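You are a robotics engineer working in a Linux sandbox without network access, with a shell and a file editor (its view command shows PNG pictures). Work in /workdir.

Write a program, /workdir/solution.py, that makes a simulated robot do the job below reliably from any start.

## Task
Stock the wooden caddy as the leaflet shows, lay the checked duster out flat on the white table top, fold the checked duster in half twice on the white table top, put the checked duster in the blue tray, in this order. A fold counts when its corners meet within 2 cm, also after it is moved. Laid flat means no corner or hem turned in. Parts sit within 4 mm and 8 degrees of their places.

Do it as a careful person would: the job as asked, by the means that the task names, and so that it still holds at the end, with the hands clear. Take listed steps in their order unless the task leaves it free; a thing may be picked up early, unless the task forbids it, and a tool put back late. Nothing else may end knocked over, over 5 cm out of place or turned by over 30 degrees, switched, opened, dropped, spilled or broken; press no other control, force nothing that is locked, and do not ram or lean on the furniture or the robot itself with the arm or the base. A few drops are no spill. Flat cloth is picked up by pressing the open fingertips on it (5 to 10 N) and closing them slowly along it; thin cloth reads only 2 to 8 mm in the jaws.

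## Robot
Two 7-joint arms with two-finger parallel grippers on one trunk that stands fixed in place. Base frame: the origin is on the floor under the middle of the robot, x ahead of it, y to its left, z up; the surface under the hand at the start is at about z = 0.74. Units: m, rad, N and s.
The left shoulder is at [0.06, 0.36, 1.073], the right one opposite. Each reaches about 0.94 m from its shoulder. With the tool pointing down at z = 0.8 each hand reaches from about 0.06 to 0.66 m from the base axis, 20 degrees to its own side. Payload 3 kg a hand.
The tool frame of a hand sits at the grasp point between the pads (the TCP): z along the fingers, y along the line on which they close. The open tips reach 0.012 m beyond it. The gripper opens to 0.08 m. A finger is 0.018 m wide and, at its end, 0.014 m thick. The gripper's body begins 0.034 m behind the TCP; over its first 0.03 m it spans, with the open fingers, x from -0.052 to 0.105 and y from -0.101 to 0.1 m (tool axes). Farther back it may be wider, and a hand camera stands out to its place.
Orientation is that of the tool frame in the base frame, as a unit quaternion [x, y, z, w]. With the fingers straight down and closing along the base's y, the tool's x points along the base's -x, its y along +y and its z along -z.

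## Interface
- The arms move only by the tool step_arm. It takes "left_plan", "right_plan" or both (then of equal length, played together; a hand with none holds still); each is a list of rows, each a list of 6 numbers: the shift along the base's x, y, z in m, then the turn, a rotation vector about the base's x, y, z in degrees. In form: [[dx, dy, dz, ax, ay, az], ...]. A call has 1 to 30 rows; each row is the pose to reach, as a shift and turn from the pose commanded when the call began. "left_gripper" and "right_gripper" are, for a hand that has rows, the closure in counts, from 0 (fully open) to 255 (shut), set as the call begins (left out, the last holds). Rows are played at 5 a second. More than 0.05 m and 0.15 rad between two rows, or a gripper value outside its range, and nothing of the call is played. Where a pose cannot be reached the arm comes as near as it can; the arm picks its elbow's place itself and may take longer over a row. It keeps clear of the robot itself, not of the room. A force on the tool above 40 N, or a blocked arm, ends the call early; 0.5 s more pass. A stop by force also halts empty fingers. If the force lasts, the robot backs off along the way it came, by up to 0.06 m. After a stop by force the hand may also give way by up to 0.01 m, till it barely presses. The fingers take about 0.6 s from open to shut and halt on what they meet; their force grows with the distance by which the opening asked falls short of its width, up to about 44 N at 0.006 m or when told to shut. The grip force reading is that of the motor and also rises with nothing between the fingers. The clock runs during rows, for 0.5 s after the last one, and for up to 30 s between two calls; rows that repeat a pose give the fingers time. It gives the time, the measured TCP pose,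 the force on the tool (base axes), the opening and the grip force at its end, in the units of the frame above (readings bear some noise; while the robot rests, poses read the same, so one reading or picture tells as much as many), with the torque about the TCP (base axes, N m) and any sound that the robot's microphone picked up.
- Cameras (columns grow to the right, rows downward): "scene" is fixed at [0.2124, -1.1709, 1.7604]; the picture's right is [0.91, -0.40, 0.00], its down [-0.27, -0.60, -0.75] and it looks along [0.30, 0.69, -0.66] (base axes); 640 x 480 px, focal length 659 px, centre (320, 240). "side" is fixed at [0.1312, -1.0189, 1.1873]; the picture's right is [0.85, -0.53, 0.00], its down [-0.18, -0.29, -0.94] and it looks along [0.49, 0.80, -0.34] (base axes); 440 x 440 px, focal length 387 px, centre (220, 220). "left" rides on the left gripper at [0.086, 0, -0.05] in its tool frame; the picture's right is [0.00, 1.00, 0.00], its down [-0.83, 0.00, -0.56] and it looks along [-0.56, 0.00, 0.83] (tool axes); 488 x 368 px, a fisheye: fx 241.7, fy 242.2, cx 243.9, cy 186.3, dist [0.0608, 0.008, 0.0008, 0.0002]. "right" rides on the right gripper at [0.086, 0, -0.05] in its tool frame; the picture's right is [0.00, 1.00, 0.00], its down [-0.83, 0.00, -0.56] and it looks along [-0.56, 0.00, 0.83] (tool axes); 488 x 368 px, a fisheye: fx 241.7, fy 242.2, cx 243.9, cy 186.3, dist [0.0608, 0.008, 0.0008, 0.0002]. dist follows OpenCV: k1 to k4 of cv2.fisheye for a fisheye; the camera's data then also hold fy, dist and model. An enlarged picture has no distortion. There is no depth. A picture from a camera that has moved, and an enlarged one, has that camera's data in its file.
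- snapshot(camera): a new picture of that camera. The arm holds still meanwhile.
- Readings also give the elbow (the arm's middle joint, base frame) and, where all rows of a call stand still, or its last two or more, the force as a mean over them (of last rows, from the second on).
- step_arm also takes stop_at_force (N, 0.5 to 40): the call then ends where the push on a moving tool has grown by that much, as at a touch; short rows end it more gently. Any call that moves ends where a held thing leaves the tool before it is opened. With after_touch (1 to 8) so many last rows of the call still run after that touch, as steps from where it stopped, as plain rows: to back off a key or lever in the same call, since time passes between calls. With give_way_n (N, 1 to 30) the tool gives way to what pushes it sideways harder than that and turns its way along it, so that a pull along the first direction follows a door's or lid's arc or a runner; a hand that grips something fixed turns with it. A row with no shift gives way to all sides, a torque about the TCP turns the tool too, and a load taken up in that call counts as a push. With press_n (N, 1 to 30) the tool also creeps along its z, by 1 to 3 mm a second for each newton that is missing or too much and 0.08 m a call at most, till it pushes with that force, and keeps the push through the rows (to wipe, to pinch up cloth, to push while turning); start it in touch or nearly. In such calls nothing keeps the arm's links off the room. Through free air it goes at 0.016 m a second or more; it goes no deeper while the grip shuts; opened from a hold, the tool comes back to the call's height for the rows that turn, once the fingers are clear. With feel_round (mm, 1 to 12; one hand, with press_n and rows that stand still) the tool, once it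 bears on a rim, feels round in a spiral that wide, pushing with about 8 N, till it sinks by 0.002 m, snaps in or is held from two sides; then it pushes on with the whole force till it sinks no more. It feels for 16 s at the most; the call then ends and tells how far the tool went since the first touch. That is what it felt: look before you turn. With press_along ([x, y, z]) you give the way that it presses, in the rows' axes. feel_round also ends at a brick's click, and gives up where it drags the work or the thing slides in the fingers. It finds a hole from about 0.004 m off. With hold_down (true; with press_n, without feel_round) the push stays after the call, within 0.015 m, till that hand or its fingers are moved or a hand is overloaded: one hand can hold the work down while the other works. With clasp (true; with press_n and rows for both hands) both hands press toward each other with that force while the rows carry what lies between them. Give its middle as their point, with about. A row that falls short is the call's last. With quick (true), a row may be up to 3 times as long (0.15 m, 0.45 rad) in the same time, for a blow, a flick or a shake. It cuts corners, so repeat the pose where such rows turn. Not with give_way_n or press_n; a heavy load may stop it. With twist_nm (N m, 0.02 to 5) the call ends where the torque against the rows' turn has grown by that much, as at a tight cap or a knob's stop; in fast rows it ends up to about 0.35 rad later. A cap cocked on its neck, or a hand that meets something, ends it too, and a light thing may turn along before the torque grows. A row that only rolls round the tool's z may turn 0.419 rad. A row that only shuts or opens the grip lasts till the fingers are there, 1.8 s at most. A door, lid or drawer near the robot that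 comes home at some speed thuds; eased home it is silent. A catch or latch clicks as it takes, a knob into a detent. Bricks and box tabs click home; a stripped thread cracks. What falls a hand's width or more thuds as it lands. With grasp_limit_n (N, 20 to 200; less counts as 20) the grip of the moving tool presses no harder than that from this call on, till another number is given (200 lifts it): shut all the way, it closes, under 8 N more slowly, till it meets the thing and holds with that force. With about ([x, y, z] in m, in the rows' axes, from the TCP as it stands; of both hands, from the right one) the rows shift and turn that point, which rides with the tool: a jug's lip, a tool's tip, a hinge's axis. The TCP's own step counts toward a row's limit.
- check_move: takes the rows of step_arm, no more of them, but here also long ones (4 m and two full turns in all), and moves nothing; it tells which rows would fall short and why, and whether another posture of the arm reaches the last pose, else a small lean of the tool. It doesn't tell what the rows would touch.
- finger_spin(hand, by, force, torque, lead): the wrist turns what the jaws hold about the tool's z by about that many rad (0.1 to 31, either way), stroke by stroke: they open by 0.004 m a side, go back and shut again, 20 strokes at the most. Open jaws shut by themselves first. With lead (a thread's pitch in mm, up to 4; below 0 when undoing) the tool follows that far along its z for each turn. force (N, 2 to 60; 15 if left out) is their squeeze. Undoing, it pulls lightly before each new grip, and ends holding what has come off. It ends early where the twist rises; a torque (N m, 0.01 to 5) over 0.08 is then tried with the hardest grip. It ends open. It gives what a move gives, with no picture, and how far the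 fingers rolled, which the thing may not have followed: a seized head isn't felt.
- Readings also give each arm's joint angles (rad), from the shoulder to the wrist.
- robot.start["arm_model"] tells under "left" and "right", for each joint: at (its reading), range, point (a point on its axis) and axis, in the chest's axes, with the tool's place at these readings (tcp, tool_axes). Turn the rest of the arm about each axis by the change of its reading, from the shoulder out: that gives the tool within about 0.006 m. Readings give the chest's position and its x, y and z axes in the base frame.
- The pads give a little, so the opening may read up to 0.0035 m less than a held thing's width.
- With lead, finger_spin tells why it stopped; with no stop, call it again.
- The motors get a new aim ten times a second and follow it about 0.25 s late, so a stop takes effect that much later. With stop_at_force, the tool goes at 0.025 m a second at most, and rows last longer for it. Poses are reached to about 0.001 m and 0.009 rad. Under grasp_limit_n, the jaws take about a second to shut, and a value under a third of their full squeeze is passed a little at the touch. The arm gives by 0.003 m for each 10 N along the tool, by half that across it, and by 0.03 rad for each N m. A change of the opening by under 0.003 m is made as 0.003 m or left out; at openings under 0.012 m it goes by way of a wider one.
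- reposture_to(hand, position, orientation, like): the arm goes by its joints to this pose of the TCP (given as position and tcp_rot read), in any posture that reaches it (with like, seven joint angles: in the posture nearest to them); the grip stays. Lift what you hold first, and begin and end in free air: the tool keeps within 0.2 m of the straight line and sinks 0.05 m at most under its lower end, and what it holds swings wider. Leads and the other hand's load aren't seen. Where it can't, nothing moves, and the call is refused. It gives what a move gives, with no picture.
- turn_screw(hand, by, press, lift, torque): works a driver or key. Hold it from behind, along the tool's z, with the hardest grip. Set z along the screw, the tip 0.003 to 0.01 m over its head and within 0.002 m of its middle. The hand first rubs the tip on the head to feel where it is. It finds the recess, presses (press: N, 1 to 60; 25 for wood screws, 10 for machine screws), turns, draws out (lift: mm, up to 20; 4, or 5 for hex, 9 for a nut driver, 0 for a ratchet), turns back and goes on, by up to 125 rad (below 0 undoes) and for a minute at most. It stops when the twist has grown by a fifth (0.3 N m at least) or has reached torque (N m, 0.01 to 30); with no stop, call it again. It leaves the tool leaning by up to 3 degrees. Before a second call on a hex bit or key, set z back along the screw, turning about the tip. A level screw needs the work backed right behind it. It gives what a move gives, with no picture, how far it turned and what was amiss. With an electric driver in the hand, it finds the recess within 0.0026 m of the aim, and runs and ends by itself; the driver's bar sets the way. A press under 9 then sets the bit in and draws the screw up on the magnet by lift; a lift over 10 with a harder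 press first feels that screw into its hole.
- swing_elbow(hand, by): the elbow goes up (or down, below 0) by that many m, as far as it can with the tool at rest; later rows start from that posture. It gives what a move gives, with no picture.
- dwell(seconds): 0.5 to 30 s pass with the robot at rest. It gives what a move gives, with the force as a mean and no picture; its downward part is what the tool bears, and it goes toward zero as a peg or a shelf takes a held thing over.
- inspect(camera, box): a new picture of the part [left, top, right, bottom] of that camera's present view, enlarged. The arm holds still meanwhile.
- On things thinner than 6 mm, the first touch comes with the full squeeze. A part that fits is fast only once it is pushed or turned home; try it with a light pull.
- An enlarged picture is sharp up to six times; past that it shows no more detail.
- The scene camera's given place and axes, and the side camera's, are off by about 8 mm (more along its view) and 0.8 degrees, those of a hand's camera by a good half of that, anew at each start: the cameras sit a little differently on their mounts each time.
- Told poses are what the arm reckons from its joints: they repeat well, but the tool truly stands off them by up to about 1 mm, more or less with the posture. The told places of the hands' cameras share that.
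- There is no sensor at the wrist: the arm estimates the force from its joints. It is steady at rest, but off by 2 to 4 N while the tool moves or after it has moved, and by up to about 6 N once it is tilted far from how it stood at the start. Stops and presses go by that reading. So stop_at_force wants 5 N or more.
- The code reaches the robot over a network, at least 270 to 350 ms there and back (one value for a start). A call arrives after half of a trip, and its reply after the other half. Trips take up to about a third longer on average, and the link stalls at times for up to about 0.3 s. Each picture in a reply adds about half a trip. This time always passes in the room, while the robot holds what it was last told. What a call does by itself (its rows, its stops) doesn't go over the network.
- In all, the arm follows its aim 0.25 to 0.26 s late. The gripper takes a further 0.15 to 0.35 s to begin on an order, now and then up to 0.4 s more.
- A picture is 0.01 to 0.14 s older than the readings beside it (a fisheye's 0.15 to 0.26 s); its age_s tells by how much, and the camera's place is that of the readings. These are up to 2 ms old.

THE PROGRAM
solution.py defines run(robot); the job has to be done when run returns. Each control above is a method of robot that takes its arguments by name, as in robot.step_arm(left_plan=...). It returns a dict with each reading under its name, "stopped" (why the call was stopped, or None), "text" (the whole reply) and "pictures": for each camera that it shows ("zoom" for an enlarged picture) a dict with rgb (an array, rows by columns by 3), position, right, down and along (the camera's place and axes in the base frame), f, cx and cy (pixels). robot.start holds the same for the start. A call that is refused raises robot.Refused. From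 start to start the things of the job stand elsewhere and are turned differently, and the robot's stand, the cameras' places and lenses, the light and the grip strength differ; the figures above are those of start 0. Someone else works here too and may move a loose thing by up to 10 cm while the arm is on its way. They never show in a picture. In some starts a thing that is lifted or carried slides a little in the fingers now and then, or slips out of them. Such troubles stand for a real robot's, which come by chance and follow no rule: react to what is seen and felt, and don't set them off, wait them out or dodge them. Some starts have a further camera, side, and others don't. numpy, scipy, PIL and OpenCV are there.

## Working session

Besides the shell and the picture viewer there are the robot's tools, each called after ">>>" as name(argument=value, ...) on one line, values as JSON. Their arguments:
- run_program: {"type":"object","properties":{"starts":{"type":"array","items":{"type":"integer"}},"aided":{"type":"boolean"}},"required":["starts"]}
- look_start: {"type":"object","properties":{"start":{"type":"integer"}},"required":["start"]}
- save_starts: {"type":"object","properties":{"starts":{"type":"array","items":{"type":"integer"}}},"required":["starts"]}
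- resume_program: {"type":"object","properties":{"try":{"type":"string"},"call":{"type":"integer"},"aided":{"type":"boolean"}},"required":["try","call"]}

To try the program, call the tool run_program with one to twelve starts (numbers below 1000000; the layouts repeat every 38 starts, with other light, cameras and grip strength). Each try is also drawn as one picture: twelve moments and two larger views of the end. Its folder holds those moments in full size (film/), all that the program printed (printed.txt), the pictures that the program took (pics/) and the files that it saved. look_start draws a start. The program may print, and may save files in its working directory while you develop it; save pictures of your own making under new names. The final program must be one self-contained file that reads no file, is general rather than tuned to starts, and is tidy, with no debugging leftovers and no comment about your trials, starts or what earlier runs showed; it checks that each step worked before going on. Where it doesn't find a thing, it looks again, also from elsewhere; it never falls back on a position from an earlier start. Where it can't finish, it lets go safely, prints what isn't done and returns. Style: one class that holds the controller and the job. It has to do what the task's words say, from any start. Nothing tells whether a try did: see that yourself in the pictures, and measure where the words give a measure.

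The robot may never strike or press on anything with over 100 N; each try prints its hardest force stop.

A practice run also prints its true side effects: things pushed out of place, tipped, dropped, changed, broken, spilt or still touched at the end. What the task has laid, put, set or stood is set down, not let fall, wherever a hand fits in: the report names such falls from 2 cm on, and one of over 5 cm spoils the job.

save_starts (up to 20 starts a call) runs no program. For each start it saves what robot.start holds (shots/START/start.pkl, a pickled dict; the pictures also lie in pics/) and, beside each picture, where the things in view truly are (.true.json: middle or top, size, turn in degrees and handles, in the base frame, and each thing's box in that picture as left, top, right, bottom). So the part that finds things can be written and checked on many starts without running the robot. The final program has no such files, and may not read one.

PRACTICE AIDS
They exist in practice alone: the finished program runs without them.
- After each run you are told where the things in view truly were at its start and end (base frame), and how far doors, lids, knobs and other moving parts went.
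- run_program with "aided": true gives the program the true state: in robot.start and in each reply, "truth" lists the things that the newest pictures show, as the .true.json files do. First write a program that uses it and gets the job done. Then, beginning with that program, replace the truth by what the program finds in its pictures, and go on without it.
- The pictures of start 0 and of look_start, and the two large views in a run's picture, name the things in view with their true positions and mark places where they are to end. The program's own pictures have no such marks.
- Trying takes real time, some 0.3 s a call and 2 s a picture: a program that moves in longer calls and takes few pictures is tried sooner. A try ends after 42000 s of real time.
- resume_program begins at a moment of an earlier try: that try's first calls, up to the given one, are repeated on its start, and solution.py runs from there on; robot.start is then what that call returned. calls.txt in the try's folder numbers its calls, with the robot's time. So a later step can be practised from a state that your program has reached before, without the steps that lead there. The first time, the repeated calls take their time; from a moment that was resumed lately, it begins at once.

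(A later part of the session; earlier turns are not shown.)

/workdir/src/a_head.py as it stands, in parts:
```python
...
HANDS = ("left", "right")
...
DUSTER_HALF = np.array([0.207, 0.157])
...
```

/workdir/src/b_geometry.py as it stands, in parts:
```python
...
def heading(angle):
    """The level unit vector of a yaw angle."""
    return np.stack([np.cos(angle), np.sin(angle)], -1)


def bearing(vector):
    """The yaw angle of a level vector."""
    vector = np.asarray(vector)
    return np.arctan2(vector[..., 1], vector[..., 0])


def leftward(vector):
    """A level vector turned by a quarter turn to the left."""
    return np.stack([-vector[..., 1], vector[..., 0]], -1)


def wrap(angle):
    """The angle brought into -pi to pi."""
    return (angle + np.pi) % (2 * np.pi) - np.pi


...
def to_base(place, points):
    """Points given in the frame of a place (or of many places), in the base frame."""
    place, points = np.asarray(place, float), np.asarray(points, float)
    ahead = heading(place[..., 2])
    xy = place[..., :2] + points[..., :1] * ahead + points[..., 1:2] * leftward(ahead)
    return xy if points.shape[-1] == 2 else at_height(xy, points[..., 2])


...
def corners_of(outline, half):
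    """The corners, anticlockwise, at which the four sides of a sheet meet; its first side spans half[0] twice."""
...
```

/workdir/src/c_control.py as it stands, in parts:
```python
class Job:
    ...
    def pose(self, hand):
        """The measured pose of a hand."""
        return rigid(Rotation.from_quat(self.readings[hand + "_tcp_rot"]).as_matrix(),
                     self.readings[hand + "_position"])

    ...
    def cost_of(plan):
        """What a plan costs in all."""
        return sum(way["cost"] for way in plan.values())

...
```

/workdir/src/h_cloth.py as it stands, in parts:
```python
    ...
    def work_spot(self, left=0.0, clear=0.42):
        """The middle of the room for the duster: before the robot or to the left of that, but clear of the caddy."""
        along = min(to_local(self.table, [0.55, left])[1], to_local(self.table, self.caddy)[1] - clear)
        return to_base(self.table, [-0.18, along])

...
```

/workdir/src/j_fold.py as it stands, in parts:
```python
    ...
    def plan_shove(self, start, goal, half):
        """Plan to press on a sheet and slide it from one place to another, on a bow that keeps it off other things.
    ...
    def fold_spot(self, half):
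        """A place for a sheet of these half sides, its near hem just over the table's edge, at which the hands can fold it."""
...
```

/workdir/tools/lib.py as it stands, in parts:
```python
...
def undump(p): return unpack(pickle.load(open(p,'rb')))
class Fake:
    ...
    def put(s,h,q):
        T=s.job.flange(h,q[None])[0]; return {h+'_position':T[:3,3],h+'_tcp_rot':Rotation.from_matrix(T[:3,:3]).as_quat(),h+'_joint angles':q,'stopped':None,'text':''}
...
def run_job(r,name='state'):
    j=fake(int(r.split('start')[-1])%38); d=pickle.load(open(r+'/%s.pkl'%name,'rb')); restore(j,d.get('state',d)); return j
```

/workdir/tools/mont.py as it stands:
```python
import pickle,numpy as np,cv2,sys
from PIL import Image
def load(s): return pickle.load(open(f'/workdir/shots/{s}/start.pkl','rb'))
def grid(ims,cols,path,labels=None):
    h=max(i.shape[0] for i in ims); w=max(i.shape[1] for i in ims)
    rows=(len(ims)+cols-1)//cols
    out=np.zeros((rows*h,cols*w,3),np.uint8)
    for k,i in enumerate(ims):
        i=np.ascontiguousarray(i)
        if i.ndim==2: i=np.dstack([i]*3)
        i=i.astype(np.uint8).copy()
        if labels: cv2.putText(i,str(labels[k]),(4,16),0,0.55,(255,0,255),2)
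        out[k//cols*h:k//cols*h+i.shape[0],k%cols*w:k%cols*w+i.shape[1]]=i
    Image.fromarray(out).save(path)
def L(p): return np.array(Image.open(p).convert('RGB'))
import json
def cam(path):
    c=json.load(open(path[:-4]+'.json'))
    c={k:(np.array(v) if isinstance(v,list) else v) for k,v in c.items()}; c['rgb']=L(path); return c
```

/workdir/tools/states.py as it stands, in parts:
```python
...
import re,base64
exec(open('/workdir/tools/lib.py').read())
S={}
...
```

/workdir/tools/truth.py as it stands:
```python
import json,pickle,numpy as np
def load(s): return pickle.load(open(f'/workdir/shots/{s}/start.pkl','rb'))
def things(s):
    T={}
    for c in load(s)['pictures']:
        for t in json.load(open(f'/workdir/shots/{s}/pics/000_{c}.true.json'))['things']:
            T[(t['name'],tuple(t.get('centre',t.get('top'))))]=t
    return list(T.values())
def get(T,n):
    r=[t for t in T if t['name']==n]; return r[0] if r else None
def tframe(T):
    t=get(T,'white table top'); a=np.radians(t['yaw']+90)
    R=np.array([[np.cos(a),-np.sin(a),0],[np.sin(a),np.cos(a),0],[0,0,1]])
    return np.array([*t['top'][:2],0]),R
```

```bash
cd /workdir && grep -H "passed its limit" runs/09[4-9]*/log.txt runs/1[01]*/log.txt | sed 's/(the readings.*//; s/runs.//; s/.log.txt//' | cut -c1-260; grep -n "^#17[0-9]\|^#19[0-9]\|plan\|held\|Trouble" runs/112_start271/log.txt | sed -n 14,60p | cut -c1-150; python3 - <<'E'
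import pickle
d=pickle.load(open('/workdir/runs/112_start271/dust02.pkl','rb')); print(d['state']['table'],d['state']['caddy'])
E
```

```text
094_start175:#407 951.6/1813 step  l n11 p[0.4849, -0.1145, 0.7541] f[0.6, -2.5, 2.8] w0.0201 r n11 p[0.4479, -0.4391, 0.7546] f[0.5, -0.2, 1.1] w0.0205  press_n stopped in row 4 (right hand): the force on the tool passed its limit at 52 N 
094_start175:#421 980.9/1842 step  l n11 p[0.4964, -0.1159, 0.7542] f[-0.3, -3.1, 1.3] w0.0201 r n11 p[0.4568, -0.4383, 0.7525] f[-0.4, 0.3, 0.4] w0.0205  press_n stopped in row 3 (right hand): the force on the tool passed its limit at 82 N 
094_start175:#436 1011.3/1872 step  l n11 p[0.5029, -0.1145, 0.7541] f[0.7, -2.1, 1.4] w0.0201 r n11 p[0.4736, -0.3871, 0.7521] f[-2.4, 0.2, 8.2] w0.0205  press_n stopped in row 3 (right hand): the force on the tool passed its limit at 71 N 
094_start175:#450 1040.9/1902 step  l n11 p[0.5142, -0.1055, 0.7543] f[-0.8, -1.3, 2.3] w0.0201 r n11 p[0.4852, -0.3521, 0.7524] f[-0.6, 1.8, -0.9] w0.0205  press_n stopped in row 2 (right hand): the force on the tool passed its limit at 104 N 
094_start181:#474 1038.9/1611 step  l n5 p[0.4686, -0.1116, 0.754] f[-0.8, -2.0, 1.0] w0.0796 r n5 p[0.4537, -0.3236, 0.7537] f[1.4, -1.1, 0.8] w0.0799  press_n stopped in row 5 (right hand): the force on the tool passed its limit at 55 N 
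094_start183:#368 835.2/1389 step  l n5 p[0.458, -0.0382, 0.754] f[-3.0, -1.1, 1.6] w0.0801 r n5 p[0.433, -0.2498, 0.7537] f[-1.8, 1.3, 4.5] w0.0796  press_n stopped in row 5 (right hand): the force on the tool passed its limit at 46 N 
094_start183:#369 837.8/1396 step  l n7 p[0.4187, -0.0133, 0.7537] f[-2.1, -1.0, -1.0] w0.0801 r n7 p[0.3979, -0.2254, 0.754] f[-0.6, 2.3, 1.3] w0.0799  press_n stopped in row 7 (right hand): the force on the tool passed its limit at 63 N 
094_start183:#383 868.5/1430 step  l n5 p[0.4219, -0.0133, 0.7539] f[-3.9, -0.7, 0.4] w0.0801 r n5 p[0.4016, -0.2256, 0.7541] f[-1.2, 0.4, 0.9] w0.0799  press_n stopped in row 5 (right hand): the force on the tool passed its limit at 56 N 
094_start185:#252 501.2/696 step  l n1 p[0.5932, -0.0808, 0.7549] f[-0.4, -1.2, 2.2] w0.0224 r n1 p[0.7017, -0.3995, 0.7522] f[-0.9, -0.1, 1.2] w0.0031  press_n stopped in row 1 (right hand): the force on the tool passed its limit at 40 N 
095_start175:#49 88.8/64 step  r n3 p[0.3934, -0.3197, 0.753] f[1.7, 2.0, 0.8] w0.0198  stopped in row 2 (right hand): the force on the tool passed its limit at 90 N 
095_start175:X stopped in row 2 (right hand): the force on the tool passed its limit at 90 N 
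095_start175:#60 110.3/76 step  r n3 p[0.3731, -0.1172, 0.7522] f[0.5, 1.6, 0.6] w0.0198  stopped in row 2 (right hand): the force on the tool passed its limit at 127 N 
095_start175:X stopped in row 2 (right hand): the force on the tool passed its limit at 127 N 
095_start175:#72 137.2/99 step  r n3 p[0.7496, -0.5069, 0.7521] f[-0.9, 2.0, -0.2] w0.0198  stopped in row 3 (right hand): the force on the tool passed its limit at 40 N 
095_start175:X stopped in row 3 (right hand): the force on the tool passed its limit at 40 N 
095_start175:#85 164.1/116 step  l n3 p[0.4522, 0.2511, 0.753] f[0.5, 0.0, 0.8] w0.0205  stopped in row 3 (left hand): the force on the tool passed its limit at 40 N 
095_start175:X stopped in row 3 (left hand): the force on the tool passed its limit at 40 N 
095_start175:#96 183.9/127 step  l n3 p[0.3603, -0.0425, 0.7525] f[1.2, -0.3, 0.1] w0.0205  stopped in row 2 (left hand): the force on the tool passed its limit at 48 N 
095_start175:X stopped in row 2 (left hand): the force on the tool passed its limit at 48 N 
095_start183:#49 91.4/66 step  r n3 p[0.3793, -0.2511, 0.7524] f[-0.9, 0.0, 4.7] w0.0202  stopped in row 3 (right hand): the force on the tool passed its limit at 109 N 
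095_start183:X stopped in row 3 (right hand): the force on the tool passed its limit at 109 N 
095_start183:#58 109.3/75 step  r n3 p[0.3273, -0.6583, 0.7524] f[-1.4, 0.5, 8.2] w0.0202  stopped in row 3 (right hand): the force on the tool passed its limit at 103 N 
095_start183:X stopped in row 3 (right hand): the force on the tool passed its limit at 103 N 
095_start183:#68 126.6/85 step  r n3 p[0.3904, -0.6866, 0.7522] f[-0.7, -0.8, 3.4] w0.0202  stopped in row 2 (right hand): the force on the tool passed its limit at 91 N 
095_start183:X stopped in row 2 (right hand): the force on the tool passed its limit at 91 N 
095_start183:#69 127.9/86 step  r n1 p[0.3901, -0.6866, 0.7523] f[-0.7, -0.3, 1.0] w0.0422  stopped in row 1 (right hand): the force on the tool passed its limit at 40 N 
095_start183:#79 148.5/125 step  r n3 p[0.4487, 0.048, 0.7522] f[-0.2, 0.0, 1.5] w0.0202  stopped in row 2 (right hand): the force on the tool passed its limit at 74 N 
095_start183:X stopped in row 2 (right hand): the force on the tool passed its limit at 74 N 
095_start183:#91 171.1/142 step  r n3 p[0.7614, -0.2963, 0.7524] f[-2.3, -0.5, 3.2] w0.02  stopped in row 2 (right hand): the force on the tool passed its limit at 40 N 
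095_start183:X stopped in row 2 (right hand): the force on the tool passed its limit at 40 N 
095_start183:#102 193.2/154 step  l n3 p[0.3707, 0.088, 0.7525] f[-1.4, -0.1, 2.7] w0.02  stopped in row 3 (left hand): the force on the tool passed its limit at 63 N 
095_start183:X stopped in row 3 (left hand): the force on the tool passed its limit at 63 N 
095_start183:#112 211.6/165 step  l n3 p[0.4754, 0.0762, 0.7523] f[-2.6, -0.4, 0.3] w0.0202  stopped in row 2 (left hand): the force on the tool passed its limit at 48 N 
095_start183:X stopped in row 2 (left hand): the force on the tool passed its limit at 48 N 
096_start183:#66 120.3/77 step  r n16 p[0.4469, 0.0467, 0.7521] f[-0.1, -0.7, 1.9] w0.02  stop_at_force stopped in row 2 (right hand): the force on the tool passed its limit at 40 N 
096_start183:#84 156.7/96 step  l n15 p[0.4754, 0.0753, 0.7524] f[-1.9, -1.9, 1.3] w0.0196  stop_at_force stopped in row 3 (left hand): the force on the tool passed its limit at 47 N 
096_start183:#92 170.4/103 step  l n1 p[0.4725, 0.0781, 0.7524] f[-0.4, -1.4, 0.2] w0.0  stop_at_force stopped in row 1 (left hand): the force on the tool passed its limit at 40 N 
096_start183:#103 191.6/115 step  r n16 p[0.3882, -0.6845, 0.7523] f[-0.6, 0.6, 0.9] w0.0198  stop_at_force stopped in row 3 (right hand): the force on the tool passed its limit at 51 N 
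096_start183:#111 205.3/123 step  r n1 p[0.3872, -0.6831, 0.7525] f[-0.3, 1.3, 0.1] w0.0099  stop_at_force stopped in row 1 (right hand): the force on the tool passed its limit at 40 N 
096_start183:#121 223.7/135 step  r n16 p[0.3232, -0.653, 0.7523] f[-0.5, 0.3, -0.2] w0.0202  stop_at_force stopped in row 3 (right hand): the force on the tool passed its limit at 96 N 
101_start191:#51 84.0/100 repo  l n0 p[0.6735, 0.4789, 0.9487] f[2.4, -0.2, -0.3] w0.0801 dq 0.44 stopped (left hand): the force on the tool passed its limit at 40 N 
101_start191:#52 86.0/102 repo  l n0 p[0.6301, 0.4837, 0.933] f[1.3, -5.7, 1.8] w0.0801 dq 0.38 stopped (left hand): the force on the tool passed its limit at 40 N 
101_start191:#64 109.6/125 repo  l n0 p[0.6835, 0.4792, 1.039] f[-2.6, -9.4, -1.2] w0.0801 dq 0.07 stopped (left hand): the force on the tool passed its limit at 150 N 
101_start191:#65 115.6/137 repo  l n0 p[0.6887, 0.4775, 1.0213] f[-0.9, -5.1, -2.5] w0.0801 dq 0.57 stopped (left hand): the force on the tool passed its limit at 40 N 
101_start191:#66 117.3/139 repo  l n0 p[0.6744, 0.4786, 0.9971] f[-2.1, -5.9, 1.4] w0.0801 dq 0.65 stopped (left hand): the force on the tool passed its limit at 40 N 
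101_start191:#174 307.4/344 repo  l n0 p[0.6841, 0.4787, 1.0395] f[-0.3, -2.4, -0.7] w0.0437 dq 0.07 stopped (left hand): the force on the tool passed its limit at 151 N 
101_start191:#183 326.7/367 repo  l n0 p[0.8709, 0.4602, 0.8793] f[0.6, -3.0, 0.6] w0.0549 dq 0.12 stopped (left hand): the force on the tool passed its limit at 72 N 
101_start191:Trouble with the yellow pot: stopped (left hand): the force on the tool passed its limit at 72 N 
101_start191:#188 334.3/375 repo  l n0 p[0.7694, 0.4649, 1.0144] f[-0.1, -0.5, -0.5] w0.0798 dq 1.35 stopped (left hand): the force on the tool passed its limit at 40 N 
101_start191:#195 345.2/385 repo  l n0 p[0.684, 0.4787, 1.0396] f[-0.1, -5.3, -1.3] w0.0798 dq 0.07 stopped (left hand): the force on the tool passed its limit at 152 N 
101_start191:#196 349.4/392 repo  l n0 p[0.7002, 0.4766, 1.0327] f[-3.7, -7.2, -0.6] w0.0798 dq 0.66 stopped (left hand): the force on the tool passed its limit at 40 N 
101_start191:#197 350.7/393 repo  l n0 p[0.7092, 0.4758, 1.0295] f[-0.4, -6.2, -0.1] w0.0798 dq 0.69 stopped (left hand): the force on the tool passed its limit at 40 N 
101_start191:#204 359.8/402 repo  l n0 p[0.8263, 0.4643, 0.902] f[-1.0, -3.6, -1.4] w0.0798 dq 1.24 stopped (left hand): the force on the tool passed its limit at 68 N 
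101_start191:#208 371.1/414 repo  l n0 p[0.8708, 0.4622, 0.8883] f[2.8, -1.1, -1.8] w0.0798 dq 0.82 stopped (left hand): the force on the tool passed its limit at 46 N 
101_start191:Trouble with the yellow pot: stopped (left hand): the force on the tool passed its limit at 46 N 
101_start191:#211 375.1/417 repo  l n0 p[0.8065, 0.4598, 0.9826] f[0.4, -0.4, 2.1] w0.0798 dq 0.13 stopped (left hand): the force on the tool passed its limit at 40 N 
101_start191:#220 391.8/432 repo  l n0 p[0.6842, 0.4791, 1.0397] f[1.4, -6.0, 0.2] w0.0798 dq 0.07 stopped (left hand): the force on the tool passed its limit at 161 N 
101_start191:#221 396.1/437 repo  l n0 p[0.7178, 0.4752, 1.0246] f[-1.8, -5.4, -0.5] w0.0798 dq 0.57 stopped (left hand): the force on the tool passed its limit at 40 N 
101_start191:#222 397.5/438 repo  l n0 p[0.7307, 0.474, 1.0191] f[-2.0, -4.3, 0.0] w0.0798 dq 0.75 stopped (left hand): the force on the tool passed its limit at 40 N 
101_start191:#229 405.9/448 repo  l n0 p[0.8261, 0.463, 0.9022] f[2.0, 0.4, -1.8] w0.0798 dq 1.21 stopped (left hand): the force on the tool passed its limit at 63 N 
101_start191:#233 417.6/460 repo  l n0 p[0.8693, 0.4591, 0.8886] f[2.3, 0.6, -0.4] w0.0798 dq 0.93 stopped (left hand): the force on the tool passed its limit at 42 N 
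101_start191:Trouble with the yellow pot: stopped (left hand): the force on the tool passed its limit at 42 N 
101_start191:#255 451.8/495 repo  l n0 p[0.684, 0.4788, 1.0396] f[0.0, 1.2, -1.4] w0.0798 dq 0.08 stopped (left hand): the force on the tool passed its limit at 144 N 
101_start191:#256 456.3/503 repo  l n0 p[0.7346, 0.4723, 1.0159] f[-1.2, -4.2, -0.4] w0.0798 dq 0.51 stopped (left hand): the force on the tool passed its limit at 40 N 
101_start191:#257 457.7/504 repo  l n0 p[0.7436, 0.4703, 1.0118] f[0.0, -2.9, -0.1] w0.0798 dq 0.79 stopped (left hand): the force on the tool passed its limit at 40 N 
101_start191:#264 466.1/514 repo  l n0 p[0.8273, 0.4584, 0.9028] f[0.1, -2.0, 0.3] w0.0798 dq 1.10 stopped (left hand): the force on the tool passed its limit at 60 N 
101_start191:#268 477.7/527 repo  l n0 p[0.8706, 0.4583, 0.8892] f[-0.7, -1.8, -0.4] w0.0798 dq 0.90 stopped (left hand): the force on the tool passed its limit at 40 N 
101_start191:Trouble with the yellow pot: stopped (left hand): the force on the tool passed its limit at 40 N 
101_start191:#271 481.4/530 repo  l n0 p[0.8318, 0.4695, 0.9495] f[-0.8, -4.1, 1.7] w0.0798 dq 0.55 stopped (left hand): the force on the tool passed its limit at 40 N 
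101_start191:#272 483.2/531 repo  l n0 p[0.7831, 0.4725, 0.9978] f[-0.2, -1.9, -0.2] w0.0798 dq 1.33 stopped (left hand): the force on the tool passed its limit at 40 N 
101_start191:#279 494.1/541 repo  l n0 p[0.6844, 0.4791, 1.0387] f[-8.8, -25.3, 17.9] w0.0798 dq 0.07 stopped (left hand): the force on the tool passed its limit at 162 N 
101_start191:#280 498.4/547 repo  l n0 p[0.7091, 0.4755, 1.0268] f[-0.8, -4.2, -1.0] w0.0798 dq 0.61 stopped (left hand): the force on the tool passed its limit at 40 N 
101_start191:#281 499.7/548 repo  l n0 p[0.7158, 0.4749, 1.0245] f[0.6, -2.8, 1.8] w0.0798 dq 0.73 stopped (left hand): the force on the tool passed its limit at 40 N 
101_start191:#288 508.9/558 repo  l n0 p[0.83, 0.4591, 0.9028] f[-0.9, -2.6, 1.7] w0.0798 dq 1.15 stopped (left hand): the force on the tool passed its limit at 49 N 
101_start191:#292 520.4/570 repo  l n0 p[0.872, 0.46, 0.8883] f[0.3, -3.5, -0.7] w0.0798 dq 0.86 stopped (left hand): the force on the tool passed its limit at 48 N 
101_start191:Trouble with the yellow pot: stopped (left hand): the force on the tool passed its limit at 48 N 
101_start191:#295 524.4/574 repo  l n0 p[0.8157, 0.4608, 0.9713] f[0.7, -3.1, -1.4] w0.0798 dq 0.28 stopped (left hand): the force on the tool passed its limit at 40 N 
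101_start191:#304 543.2/590 repo  l n0 p[0.6834, 0.4789, 1.0403] f[0.4, -2.9, -1.2] w0.0798 dq 0.07 stopped (left hand): the force on the tool passed its limit at 147 N 
101_start191:#305 547.5/596 repo  l n0 p[0.7038, 0.4765, 1.0304] f[-1.9, -6.0, -1.0] w0.0798 dq 0.64 stopped (left hand): the force on the tool passed its limit at 40 N 
101_start191:#306 548.9/597 repo  l n0 p[0.7174, 0.4752, 1.0253] f[-0.8, -8.0, -1.7] w0.0798 dq 0.69 stopped (left hand): the force on the tool passed its limit at 40 N 
101_start191:#313 558.1/605 repo  l n0 p[0.8276, 0.4641, 0.9034] f[1.5, -1.0, -1.5] w0.0798 dq 1.23 stopped (left hand): the force on the tool passed its limit at 54 N 
101_start191:#317 570.4/617 repo  l n0 p[0.8712, 0.4614, 0.8866] f[3.0, -2.3, -0.2] w0.0798 dq 0.76 stopped (left hand): the force on the tool passed its limit at 48 N 
101_start191:Trouble with the yellow pot: stopped (left hand): the force on the tool passed its limit at 48 N 
101_start191:#320 574.2/620 repo  l n0 p[0.8193, 0.4622, 0.9659] f[0.9, -1.5, -1.0] w0.0798 dq 0.31 stopped (left hand): the force on the tool passed its limit at 40 N 
101_start191:#329 593.1/636 repo  l n0 p[0.684, 0.4789, 1.0395] f[0.1, -6.1, 0.4] w0.0798 dq 0.06 stopped (left hand): the force on the tool passed its limit at 145 N 
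101_start191:#330 597.3/642 repo  l n0 p[0.7074, 0.4757, 1.0285] f[0.4, -5.1, -0.5] w0.0798 dq 0.63 stopped (left hand): the force on the tool passed its limit at 40 N 
101_start191:#331 598.7/643 repo  l n0 p[0.7225, 0.4735, 1.0222] f[-1.6, -6.8, 0.7] w0.0798 dq 0.69 stopped (left hand): the force on the tool passed its limit at 40 N 
101_start191:#338 607.2/653 repo  l n0 p[0.8273, 0.4591, 0.9027] f[-2.4, -4.1, 1.6] w0.0798 dq 1.10 stopped (left hand): the force on the tool passed its limit at 60 N 
101_start191:#342 619.0/665 repo  l n0 p[0.8714, 0.4608, 0.8882] f[0.2, -2.8, -2.0] w0.0798 dq 0.85 stopped (left hand): the force on the tool passed its limit at 46 N 
101_start191:Trouble with the yellow pot: stopped (left hand): the force on the tool passed its limit at 46 N 
101_start191:#347 625.5/671 repo  l n0 p[0.7658, 0.4652, 1.0178] f[-1.0, -1.8, 2.1] w0.0798 dq 1.33 stopped (left hand): the force on the tool passed its limit at 40 N 
101_start191:#354 636.2/681 repo  l n0 p[0.6845, 0.4786, 1.0391] f[-1.2, -6.3, 1.2] w0.0798 dq 0.07 stopped (left hand): the force on the tool passed its limit at 148 N 
101_start191:#355 640.6/687 repo  l n0 p[0.7361, 0.4726, 1.0145] f[-1.6, -8.7, -2.0] w0.0798 dq 0.50 stopped (left hand): the force on the tool passed its limit at 40 N 
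< truncated lines 94-103 >
... tool passed its limit at 44 N 
101_start191:Trouble with the yellow pot: stopped (left hand): the force on the tool passed its limit at 44 N 
101_start191:#395 713.9/762 repo  l n0 p[0.8379, 0.4753, 0.9422] f[2.5, 2.6, -0.9] w0.0798 dq 0.62 stopped (left hand): the force on the tool passed its limit at 40 N 
101_start191:#396 715.9/764 repo  l n0 p[0.7612, 0.4765, 1.0203] f[-0.4, -0.9, 4.5] w0.0798 dq 1.27 stopped (left hand): the force on the tool passed its limit at 42 N 
101_start191:#403 727.4/774 repo  l n0 p[0.6847, 0.4788, 1.0395] f[-1.7, -5.3, -0.3] w0.0798 dq 0.07 stopped (left hand): the force on the tool passed its limit at 139 N 
101_start191:#404 731.8/780 repo  l n0 p[0.7188, 0.4744, 1.0246] f[-1.0, -5.9, -0.1] w0.0798 dq 0.58 stopped (left hand): the force on the tool passed its limit at 40 N 
101_start191:#405 733.1/781 repo  l n0 p[0.7243, 0.474, 1.0227] f[-2.2, -5.6, -2.7] w0.0798 dq 0.77 stopped (left hand): the force on the tool passed its limit at 40 N 
101_start191:#412 742.3/791 repo  l n0 p[0.8308, 0.4587, 0.9033] f[0.3, 0.5, -0.2] w0.0798 dq 1.13 stopped (left hand): the force on the tool passed its limit at 51 N 
101_start191:#416 753.6/803 repo  l n0 p[0.8718, 0.46, 0.8888] f[1.2, -2.2, -1.0] w0.0798 dq 0.80 stopped (left hand): the force on the tool passed its limit at 44 N 
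101_start191:Trouble with the yellow pot: stopped (left hand): the force on the tool passed its limit at 44 N 
101_start191:#421 760.0/811 repo  l n0 p[0.758, 0.4669, 1.0241] f[0.7, -0.7, -1.1] w0.0798 dq 1.30 stopped (left hand): the force on the tool passed its limit at 40 N 
101_start191:#428 770.8/821 repo  l n0 p[0.6845, 0.479, 1.0394] f[1.9, -4.9, -2.0] w0.0798 dq 0.07 stopped (left hand): the force on the tool passed its limit at 139 N 
101_start191:#429 774.9/826 repo  l n0 p[0.7146, 0.475, 1.0258] f[-3.3, -8.0, 0.7] w0.0798 dq 0.60 stopped (left hand): the force on the tool passed its limit at 40 N 
101_start191:#430 776.2/827 repo  l n0 p[0.7198, 0.4745, 1.0241] f[-2.7, -6.5, -0.4] w0.0798 dq 0.75 stopped (left hand): the force on the tool passed its limit at 40 N 
101_start191:#437 786.1/837 repo  l n0 p[0.8297, 0.4591, 0.9028] f[-1.1, -0.3, -0.8] w0.0798 dq 1.13 stopped (left hand): the force on the tool passed its limit at 49 N 
101_start191:#441 797.4/848 repo  l n0 p[0.8707, 0.4586, 0.8885] f[3.2, -0.5, -2.9] w0.0798 dq 0.93 stopped (left hand): the force on the tool passed its limit at 40 N 
101_start191:Trouble with the yellow pot: stopped (left hand): the force on the tool passed its limit at 40 N 
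101_start191:#454 820.7/868 repo  l n0 p[0.6838, 0.4789, 1.0397] f[-1.5, -6.2, -2.4] w0.0798 dq 0.07 stopped (left hand): the force on the tool passed its limit at 146 N 
101_start191:#455 824.9/874 repo  l n0 p[0.7077, 0.4758, 1.0288] f[-1.7, -7.5, -0.6] w0.0798 dq 0.62 stopped (left hand): the force on the tool passed its limit at 40 N 
101_start191:#456 826.2/875 repo  l n0 p[0.7145, 0.4751, 1.0264] f[-1.6, -6.0, 0.9] w0.0798 dq 0.73 stopped (left hand): the force on the tool passed its limit at 40 N 
101_start191:#463 834.7/884 repo  l n0 p[0.827, 0.464, 0.9027] f[1.3, -0.5, 0.1] w0.0798 dq 1.25 stopped (left hand): the force on the tool passed its limit at 55 N 
101_start191:#467 846.2/896 repo  l n0 p[0.873, 0.4632, 0.8879] f[2.3, -1.7, -1.0] w0.0798 dq 0.69 stopped (left hand): the force on the tool passed its limit at 48 N 
101_start191:Trouble with the yellow pot: stopped (left hand): the force on the tool passed its limit at 48 N 
101_start191:#470 849.3/900 repo  l n0 p[0.8489, 0.4653, 0.9234] f[3.1, -3.3, -0.6] w0.0798 dq 1.59 stopped (left hand): the force on the tool passed its limit at 40 N 
101_start191:#471 851.4/902 repo  l n0 p[0.769, 0.4887, 1.0043] f[2.1, -0.1, -1.4] w0.0798 dq 1.23 stopped (left hand): the force on the tool passed its limit at 48 N 
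101_start191:#478 862.7/912 repo  l n0 p[0.6849, 0.4792, 1.0386] f[-1.1, -7.0, 0.2] w0.0798 dq 0.08 stopped (left hand): the force on the tool passed its limit at 328 N 
101_start191:#647 1322.4/2526 step  l n6 p[0.7653, 0.0129, 0.7996] f[0.7, 1.0, 3.5] w0.0423 r n6 p[0.7831, -0.4108, 0.7978] f[0.4, 1.1, 1.4] w0.0416  stopped in row 5 (left hand): the force on the tool passed its limit at 40 N 
101_start191:Trouble in laying the duster out: stopped in row 5 (left hand): the force on the tool passed its limit at 40 N 
101_start191:#777 1647.4/3199 step  l n3 p[0.4519, 0.0037, 0.7555] f[-2.1, -0.3, -0.3] w0.0423 r n3 p[0.425, -0.1698, 0.7537] f[0.6, 0.9, 3.0] w0.042  stopped in row 2 (right hand): the force on the tool passed its limit at 55 N 
101_start191:Trouble in laying the duster out: stopped in row 2 (right hand): the force on the tool passed its limit at 55 N 
101_start196:#367 856.1/2363 step  l n3 p[0.5707, -0.09, 0.7538] f[0.9, -2.2, 2.7] w0.0796 r n3 p[0.4996, -0.3961, 0.7536] f[-1.4, -0.7, 1.8] w0.08  stopped in row 3 (right hand): the force on the tool passed its limit at 51 N 
101_start196:Trouble with the duster: stopped in row 3 (right hand): the force on the tool passed its limit at 51 N 
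101_start199:#766 1727.1/3614 step  l n1 p[0.4709, 0.1759, 0.7543] f[1.1, 0.8, 0.1] w0.0031 r n1 p[0.4117, -0.1749, 0.7539] f[-2.9, -0.8, 8.2] w0.0024  stop_at_force stopped in row 1 (right hand): the force on the tool passed its limit at 52 N 
101_start208:#424 915.0/2376 step  l n3 p[0.4042, -0.0216, 0.7543] f[0.0, 0.5, 3.0] w0.0798 r n3 p[0.4196, -0.2346, 0.7544] f[-0.6, 0.1, 0.3] w0.08  stopped in row 3 (right hand): the force on the tool passed its limit at 51 N 
101_start208:Trouble with the duster: stopped in row 3 (right hand): the force on the tool passed its limit at 51 N 
101_start208:#442 954.4/2426 step  l n3 p[0.3947, -0.0198, 0.7543] f[0.2, 0.6, 1.4] w0.08 r n3 p[0.4089, -0.2326, 0.7543] f[-1.5, 0.7, 0.4] w0.08  stopped in row 3 (right hand): the force on the tool passed its limit at 52 N 
101_start208:Trouble with the duster: stopped in row 3 (right hand): the force on the tool passed its limit at 52 N 
101_start208:#460 992.0/2472 step  l n3 p[0.3943, -0.0203, 0.7543] f[-0.3, 0.8, 1.0] w0.08 r n3 p[0.4091, -0.233, 0.7538] f[-0.7, 1.0, 1.9] w0.08  stopped in row 3 (right hand): the force on the tool passed its limit at 41 N 
101_start208:Trouble with the duster: stopped in row 3 (right hand): the force on the tool passed its limit at 41 N 
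101_start208:#478 1031.4/2522 step  l n3 p[0.3849, -0.0182, 0.7545] f[-0.2, -0.4, 1.0] w0.0798 r n3 p[0.3985, -0.231, 0.7539] f[-0.1, 0.3, 1.9] w0.08  stopped in row 3 (right hand): the force on the tool passed its limit at 53 N 
101_start208:Trouble with the duster: stopped in row 3 (right hand): the force on the tool passed its limit at 53 N 
101_start208:#514 1111.1/2616 step  l n3 p[0.4065, -0.0322, 0.7546] f[-0.3, -0.3, 1.3] w0.08 r n3 p[0.4211, -0.244, 0.7538] f[0.6, -0.2, 2.9] w0.08  stopped in row 3 (right hand): the force on the tool passed its limit at 54 N 
101_start208:Trouble with the duster: stopped in row 3 (right hand): the force on the tool passed its limit at 54 N 
101_start208:#533 1153.3/2671 step  l n3 p[0.4026, -0.0319, 0.7544] f[-1.0, 0.9, 1.7] w0.08 r n3 p[0.4161, -0.2448, 0.7539] f[-1.8, 0.7, 7.6] w0.08  stopped in row 3 (right hand): the force on the tool passed its limit at 52 N 
101_start208:Trouble with the duster: stopped in row 3 (right hand): the force on the tool passed its limit at 52 N 
101_start210:#217 431.6/781 step  l n3 p[0.5472, -0.0272, 0.7556] f[-0.7, -0.8, 2.2] w0.0409 r n3 p[0.5546, -0.3498, 0.754] f[0.2, 1.5, 0.5] w0.0422  stopped in row 3 (right hand): the force on the tool passed its limit at 76 N 
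101_start210:Trouble in laying the duster out: stopped in row 3 (right hand): the force on the tool passed its limit at 76 N 
101_start213:#290 588.6/1303 step  l n3 p[0.4851, -0.0672, 0.7542] f[-0.7, -0.2, 0.3] w0.0205 r n3 p[0.4269, -0.3745, 0.7538] f[0.0, 1.9, 1.9] w0.0205  stopped in row 2 (right hand): the force on the tool passed its limit at 60 N 
101_start213:Trouble in laying the duster out: stopped in row 2 (right hand): the force on the tool passed its limit at 60 N 
101_start213:#306 620.1/1379 step  l n3 p[0.4825, -0.0649, 0.754] f[1.9, -1.2, 2.9] w0.0205 r n3 p[0.4265, -0.3795, 0.7545] f[-0.8, 0.9, 0.5] w0.0205  stopped in row 1 (right hand): the force on the tool passed its limit at 60 N 
101_start213:Trouble in laying the duster out: stopped in row 1 (right hand): the force on the tool passed its limit at 60 N 
101_start213:#320 655.4/1481 step  l n3 p[0.4932, -0.0512, 0.754] f[0.5, -1.6, 0.8] w0.0515 r n3 p[0.434, -0.396, 0.7551] f[0.5, 0.3, 5.0] w0.0475  stopped in row 3 (right hand): the force on the tool passed its limit at 60 N 
101_start213:Trouble in laying the duster out: stopped in row 3 (right hand): the force on the tool passed its limit at 60 N 
101_start213:#334 687.7/1564 step  l n3 p[0.4881, -0.0537, 0.754] f[1.1, -0.9, 0.7] w0.0795 r n3 p[0.4399, -0.4017, 0.7545] f[-0.6, 2.1, 0.6] w0.0798  stopped in row 3 (right hand): the force on the tool passed its limit at 52 N 
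101_start213:Trouble in laying the duster out: stopped in row 3 (right hand): the force on the tool passed its limit at 52 N 
101_start213:#349 720.4/1652 step  l n3 p[0.4879, -0.0531, 0.7544] f[0.4, 0.3, 1.0] w0.0415 r n3 p[0.4231, -0.3932, 0.755] f[-1.2, 1.3, 3.7] w0.0418  stopped in row 2 (right hand): the force on the tool passed its limit at 66 N 
101_start213:Trouble in laying the duster out: stopped in row 2 (right hand): the force on the tool passed its limit at 66 N 
101_start213:#385 809.3/1940 step  l n3 p[0.5256, -0.0903, 0.7544] f[0.2, 0.4, 0.5] w0.042 r n3 p[0.445, -0.4333, 0.7541] f[1.1, 1.1, -0.1] w0.0323  stopped in row 3 (right hand): the force on the tool passed its limit at 59 N 
101_start213:Trouble in laying the duster out: stopped in row 3 (right hand): the force on the tool passed its limit at 59 N 
101_start213:#601 1256.7/2642 step  l n3 p[0.4675, -0.1419, 0.7543] f[0.4, -0.5, 0.4] w0.0203 r n3 p[0.422, -0.4544, 0.7538] f[-0.5, 1.4, 0.6] w0.02  stopped in row 3 (right hand): the force on the tool passed its limit at 41 N 
101_start213:Trouble in laying the duster out: stopped in row 3 (right hand): the force on the tool passed its limit at 41 N 
101_start226:#236 438.5/734 step  l n1 p[0.452, 0.2102, 0.7544] f[-0.6, -0.7, -0.4] w0.0218 r n1 p[0.5285, -0.172, 0.7532] f[0.6, -1.7, 2.1] w0.0101  stop_at_force stopped in row 1 (right hand): the force on the tool passed its limit at 40 N 
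103_start208:#26 927.9/47 step  r n1 p[0.4202, -0.2199, 0.7539] f[-0.9, 1.4, 4.8] w0.0798  stopped in row 1 (right hand): the force on the tool passed its limit at 62 N 
103_start208:X right [0.42, -0.22] 1.94 [0. 0.] 0 0.08 [('z', np.float64(0.754), 3.1), [5.5, 5.1, 5.0, 5.0], ' on the tool passed its limit at 62 N (the reading'] [0.358, 0.367, 0.005, 2.705, -0.028, 0.072, -1.548]
103_start208:#189 1153.1/375 step  r n1 p[0.4198, -0.2204, 0.7591] f[-0.6, 1.2, 2.3] w0.0798  stopped in row 1 (right hand): the force on the tool passed its limit at 48 N 
103_start208:X right [0.42, -0.22] 1.94 [0.11 0.04] 0 0.08 [('z', np.float64(0.7601), 0.9), [1.4, 2.9, 2.7, 2.7], [1.4, 1.7, 1.8, 2.7], ' on the tool passed its limit at 48 N (the reading'] [0.389, 0.363, 0.017, 2.759, 0.15, -0.077, -1.686]
107_start240:#235 424.4/445 step  r n1 p[0.741, -0.1734, 0.7539] f[2.6, -0.4, 3.2] w0.0046  stop_at_force stopped in row 1 (right hand): the force on the tool passed its limit at 50 N 
111_start247:#61 403.7/90 step  l n1 p[0.5058, 0.1237, 0.7818] f[2.2, -0.3, 0.0] w0.0356  stopped in row 1 (left hand): the force on the tool passed its limit at 40 N 
111_start247:Trouble with the blue pot: stopped in row 1 (left hand): the force on the tool passed its limit at 40 N 
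112_start271:#439 935.2/1326 step  l n3 p[0.3797, 0.0862, 0.7537] f[-1.0, 1.2, 1.2] w0.0796 r n3 p[0.4061, -0.1258, 0.7541] f[-1.1, 0.2, 1.1] w0.0799  stopped in row 3 (right hand): the force on the tool passed its limit at 62 N 
112_start271:Trouble with the duster: stopped in row 3 (right hand): the force on the tool passed its limit at 62 N 
162:  held [-0.3176 -0.1086] 0.78 [-0.4659 -0.1049  0.1709] [0.2883 0.052 ] 0.81
171:  plan left amber plan_seating 0.0 0.054
180:  held [-0.1029 -0.1668] 0.7 [ 0.124  -0.2401 -0.252 ] [-0.1189 -0.107 ] 0.7
188:  plan left amber plan_seating 0.0 0.054
197:  held [0.5858 0.0132] 0.79 [ 0.6318  0.0142 -0.0604] [-0.0536 -0.0007] 0.79
209:#170 306.1/375 snap right  
210:#171 310.2/378 repo  r n0 p[0.3326, -0.5466, 1.0395] f[-0.6, -0.5, -1.0] w0.0799 dq 0.01 
211:#172 312.2/379 repo  l n0 p[0.5223, 0.1956, 1.0371] f[-0.3, 0.7, -1.3] w0.0648 dq 0.03 
212:#173 312.2/380 snap left  
213:#174 315.3/382 repo  l n0 p[0.4891, 0.4535, 1.0382] f[-1.1, 0.3, -1.5] w0.0648 dq 0.01 
214:#175 315.3/382 snap left  
217:#176 319.7/388 repo  l n0 p[0.3731, 0.4941, 0.8767] f[-0.2, 0.9, -1.4] w0.0648 dq 0.05 
218:#177 319.7/389 snap left  
219:#178 319.7/389 insp left  
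220:#179 325.1/392 repo  l n0 p[0.0954, 0.146, 0.9641] f[-1.7, -0.7, 1.3] w0.0648 dq 0.02 
221:Trouble REFUSED reposture_to was refused: it found no way there; nothing moved left [ 2.821 -0.653  0.171  2.779  0.154  2.209 -3.165]
228:Trouble REFUSED reposture_to was refused: it found no way there; nothing moved left [ 2.792 -0.659  0.202  2.78   0.156  2.21  -3.179]
233:#190 347.4/408 repo  r n0 p[0.5683, -0.2248, 1.0407] f[-2.4, 0.3, -0.4] w0.0799 dq 0.04 
234:#191 350.2/410 repo  r n0 p[0.4089, 0.2451, 0.9527] f[-2.4, -0.6, 1.2] w0.0799 dq 0.01 
235:#192 350.2/410 snap right  
236:#193 350.2/411 insp right  
239:#194 354.5/414 repo  r n0 p[0.5681, -0.2235, 1.0368] f[-2.2, -0.8, -0.4] w0.0799 dq 0.09 
240:#195 356.7/415 repo  r n0 p[0.3321, -0.5455, 1.04] f[-0.7, -0.1, 0.0] w0.0799 dq 0.02 
241:#196 359.1/417 repo  l n0 p[0.3273, 0.5017, 0.9] f[-0.9, -1.4, -0.9] w0.0648 dq 0.05 
242:#197 359.1/418 snap left  
243:#198 359.1/418 insp left  
244:#199 363.9/421 repo  l n0 p[0.1606, 0.1916, 0.9554] f[0.0, 0.3, -1.8] w0.0648 dq 0.02 
245:Trouble REFUSED reposture_to was refused: it found no way there; nothing moved left [ 2.35  -0.656 -0.016  2.792 -0.217  2.185 -3.253]
247:Trouble REFUSED reposture_to was refused: it found no way there; nothing moved left [ 2.35  -0.656 -0.016  2.792 -0.217  2.185 -3.253]
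249:Trouble REFUSED reposture_to was refused: it found no way there; nothing moved left [ 2.809 -0.725 -0.476  2.774 -0.239  2.252 -2.956]
264:  plan left amber plan_seating 0.0 0.054
275:  held [-0.0568  0.2667] 0.76 [-0.0533  0.2972 -0.0995] [0.2586 0.141 ] 0.76
288:  held [ 0.0762 -0.4238] 0.7 [ 0.295  -0.4303 -0.3474] [ 0.2069 -0.0166] 0.7
568:Trouble with the duster: stopped in row 3 (right hand): the force on the tool passed its limit at 62 N (the readings are from after the stop); the
[ 0.703548   -0.00173786  0.13081976] [0.59811959 0.37504669 0.0825303 ]
```

```bash
cd /workdir && cat > /tmp/t1.py <<'E'
exec(open('/workdir/tools/lib.py').read())
j=run_job('runs/112_start274','dust44'); d=undump('runs/112_start274/dust44.pkl')
for h in HANDS: j.readings.update(j.robot.put(h,j.rest[h])); j.aim[h]=j.pose(h)
half=DUSTER_HALF
goal=j.fold_spot(half); print('table',j.table,'goal',goal,'work',j.work_spot(),'caddy',j.caddy)
corners=corners_of(d['outline'],half); facing=goal[2]-0.7
corners=np.roll(corners, 2 * ((corners[0] - corners[1]) @ heading(facing) < 0), 0); print(corners)
facing = bearing(leftward(corners[2] - corners[1]))
start = to_base([*corners[1:3].mean(0), facing], [half[0], 0.0, facing]); print(start)
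way=goal-start; way[2]=wrap(way[2])
for s in ([1,1,1],[0,1,0],[1,1,0],[0.5,0.5,0.5],[1,1,0.5],[0.5,1,0.2]):
    t=time.time(); p=j.plan_shove(start,start+np.array(s)*way,half); print(s,p and (j.cost_of(p),[w['path'][1][:2,3] for w in p.values()]),time.time()-t)
for s in ([0,1,0],[0.5,1,0.2],[1,1,0],[0.5,0.5,0.5]):
    p=j.plan_shove(start+np.array(s)*way,goal,half); print('then',s,p and j.cost_of(p))
E
python3 /tmp/t1.py
```

```text
table [ 0.8303 -0.0485 -0.0431] goal [ 0.6765 -0.0055 -0.0431] work [ 0.6507 -0.0366] caddy [0.8332 0.3759 0.0424]
[[ 0.8166 -0.2764]
 [ 0.8342  0.1445]
 [ 0.5136  0.1592]
 [ 0.4963 -0.2584]]
[ 0.6644 -0.055  -1.6166]
[1, 1, 1] None 7.622174263000488
[0, 1, 0] (np.float64(0.08756403734528767), [array([0.6716, 0.1019]), array([ 0.6572, -0.2118])]) 5.643976449966431
[1, 1, 0] (np.float64(0.08756403734528767), [array([0.6716, 0.1019]), array([ 0.6572, -0.2118])]) 4.939984321594238
[0.5, 0.5, 0.5] (np.float64(0.08756403734528767), [array([0.6716, 0.1019]), array([ 0.6572, -0.2118])]) 0.4516422748565674
[1, 1, 0.5] (np.float64(0.08756403734528767), [array([0.6716, 0.1019]), array([ 0.6572, -0.2118])]) 0.4324309825897217
[0.5, 1, 0.2] (np.float64(1.7028332596031344), [array([0.7785, 0.097 ]), array([0.5647, 0.1068])]) 0.4714202880859375
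then [0, 1, 0] None
then [0.5, 1, 0.2] None
then [1, 1, 0] None
then [0.5, 0.5, 0.5] 1.2897137013125077
```

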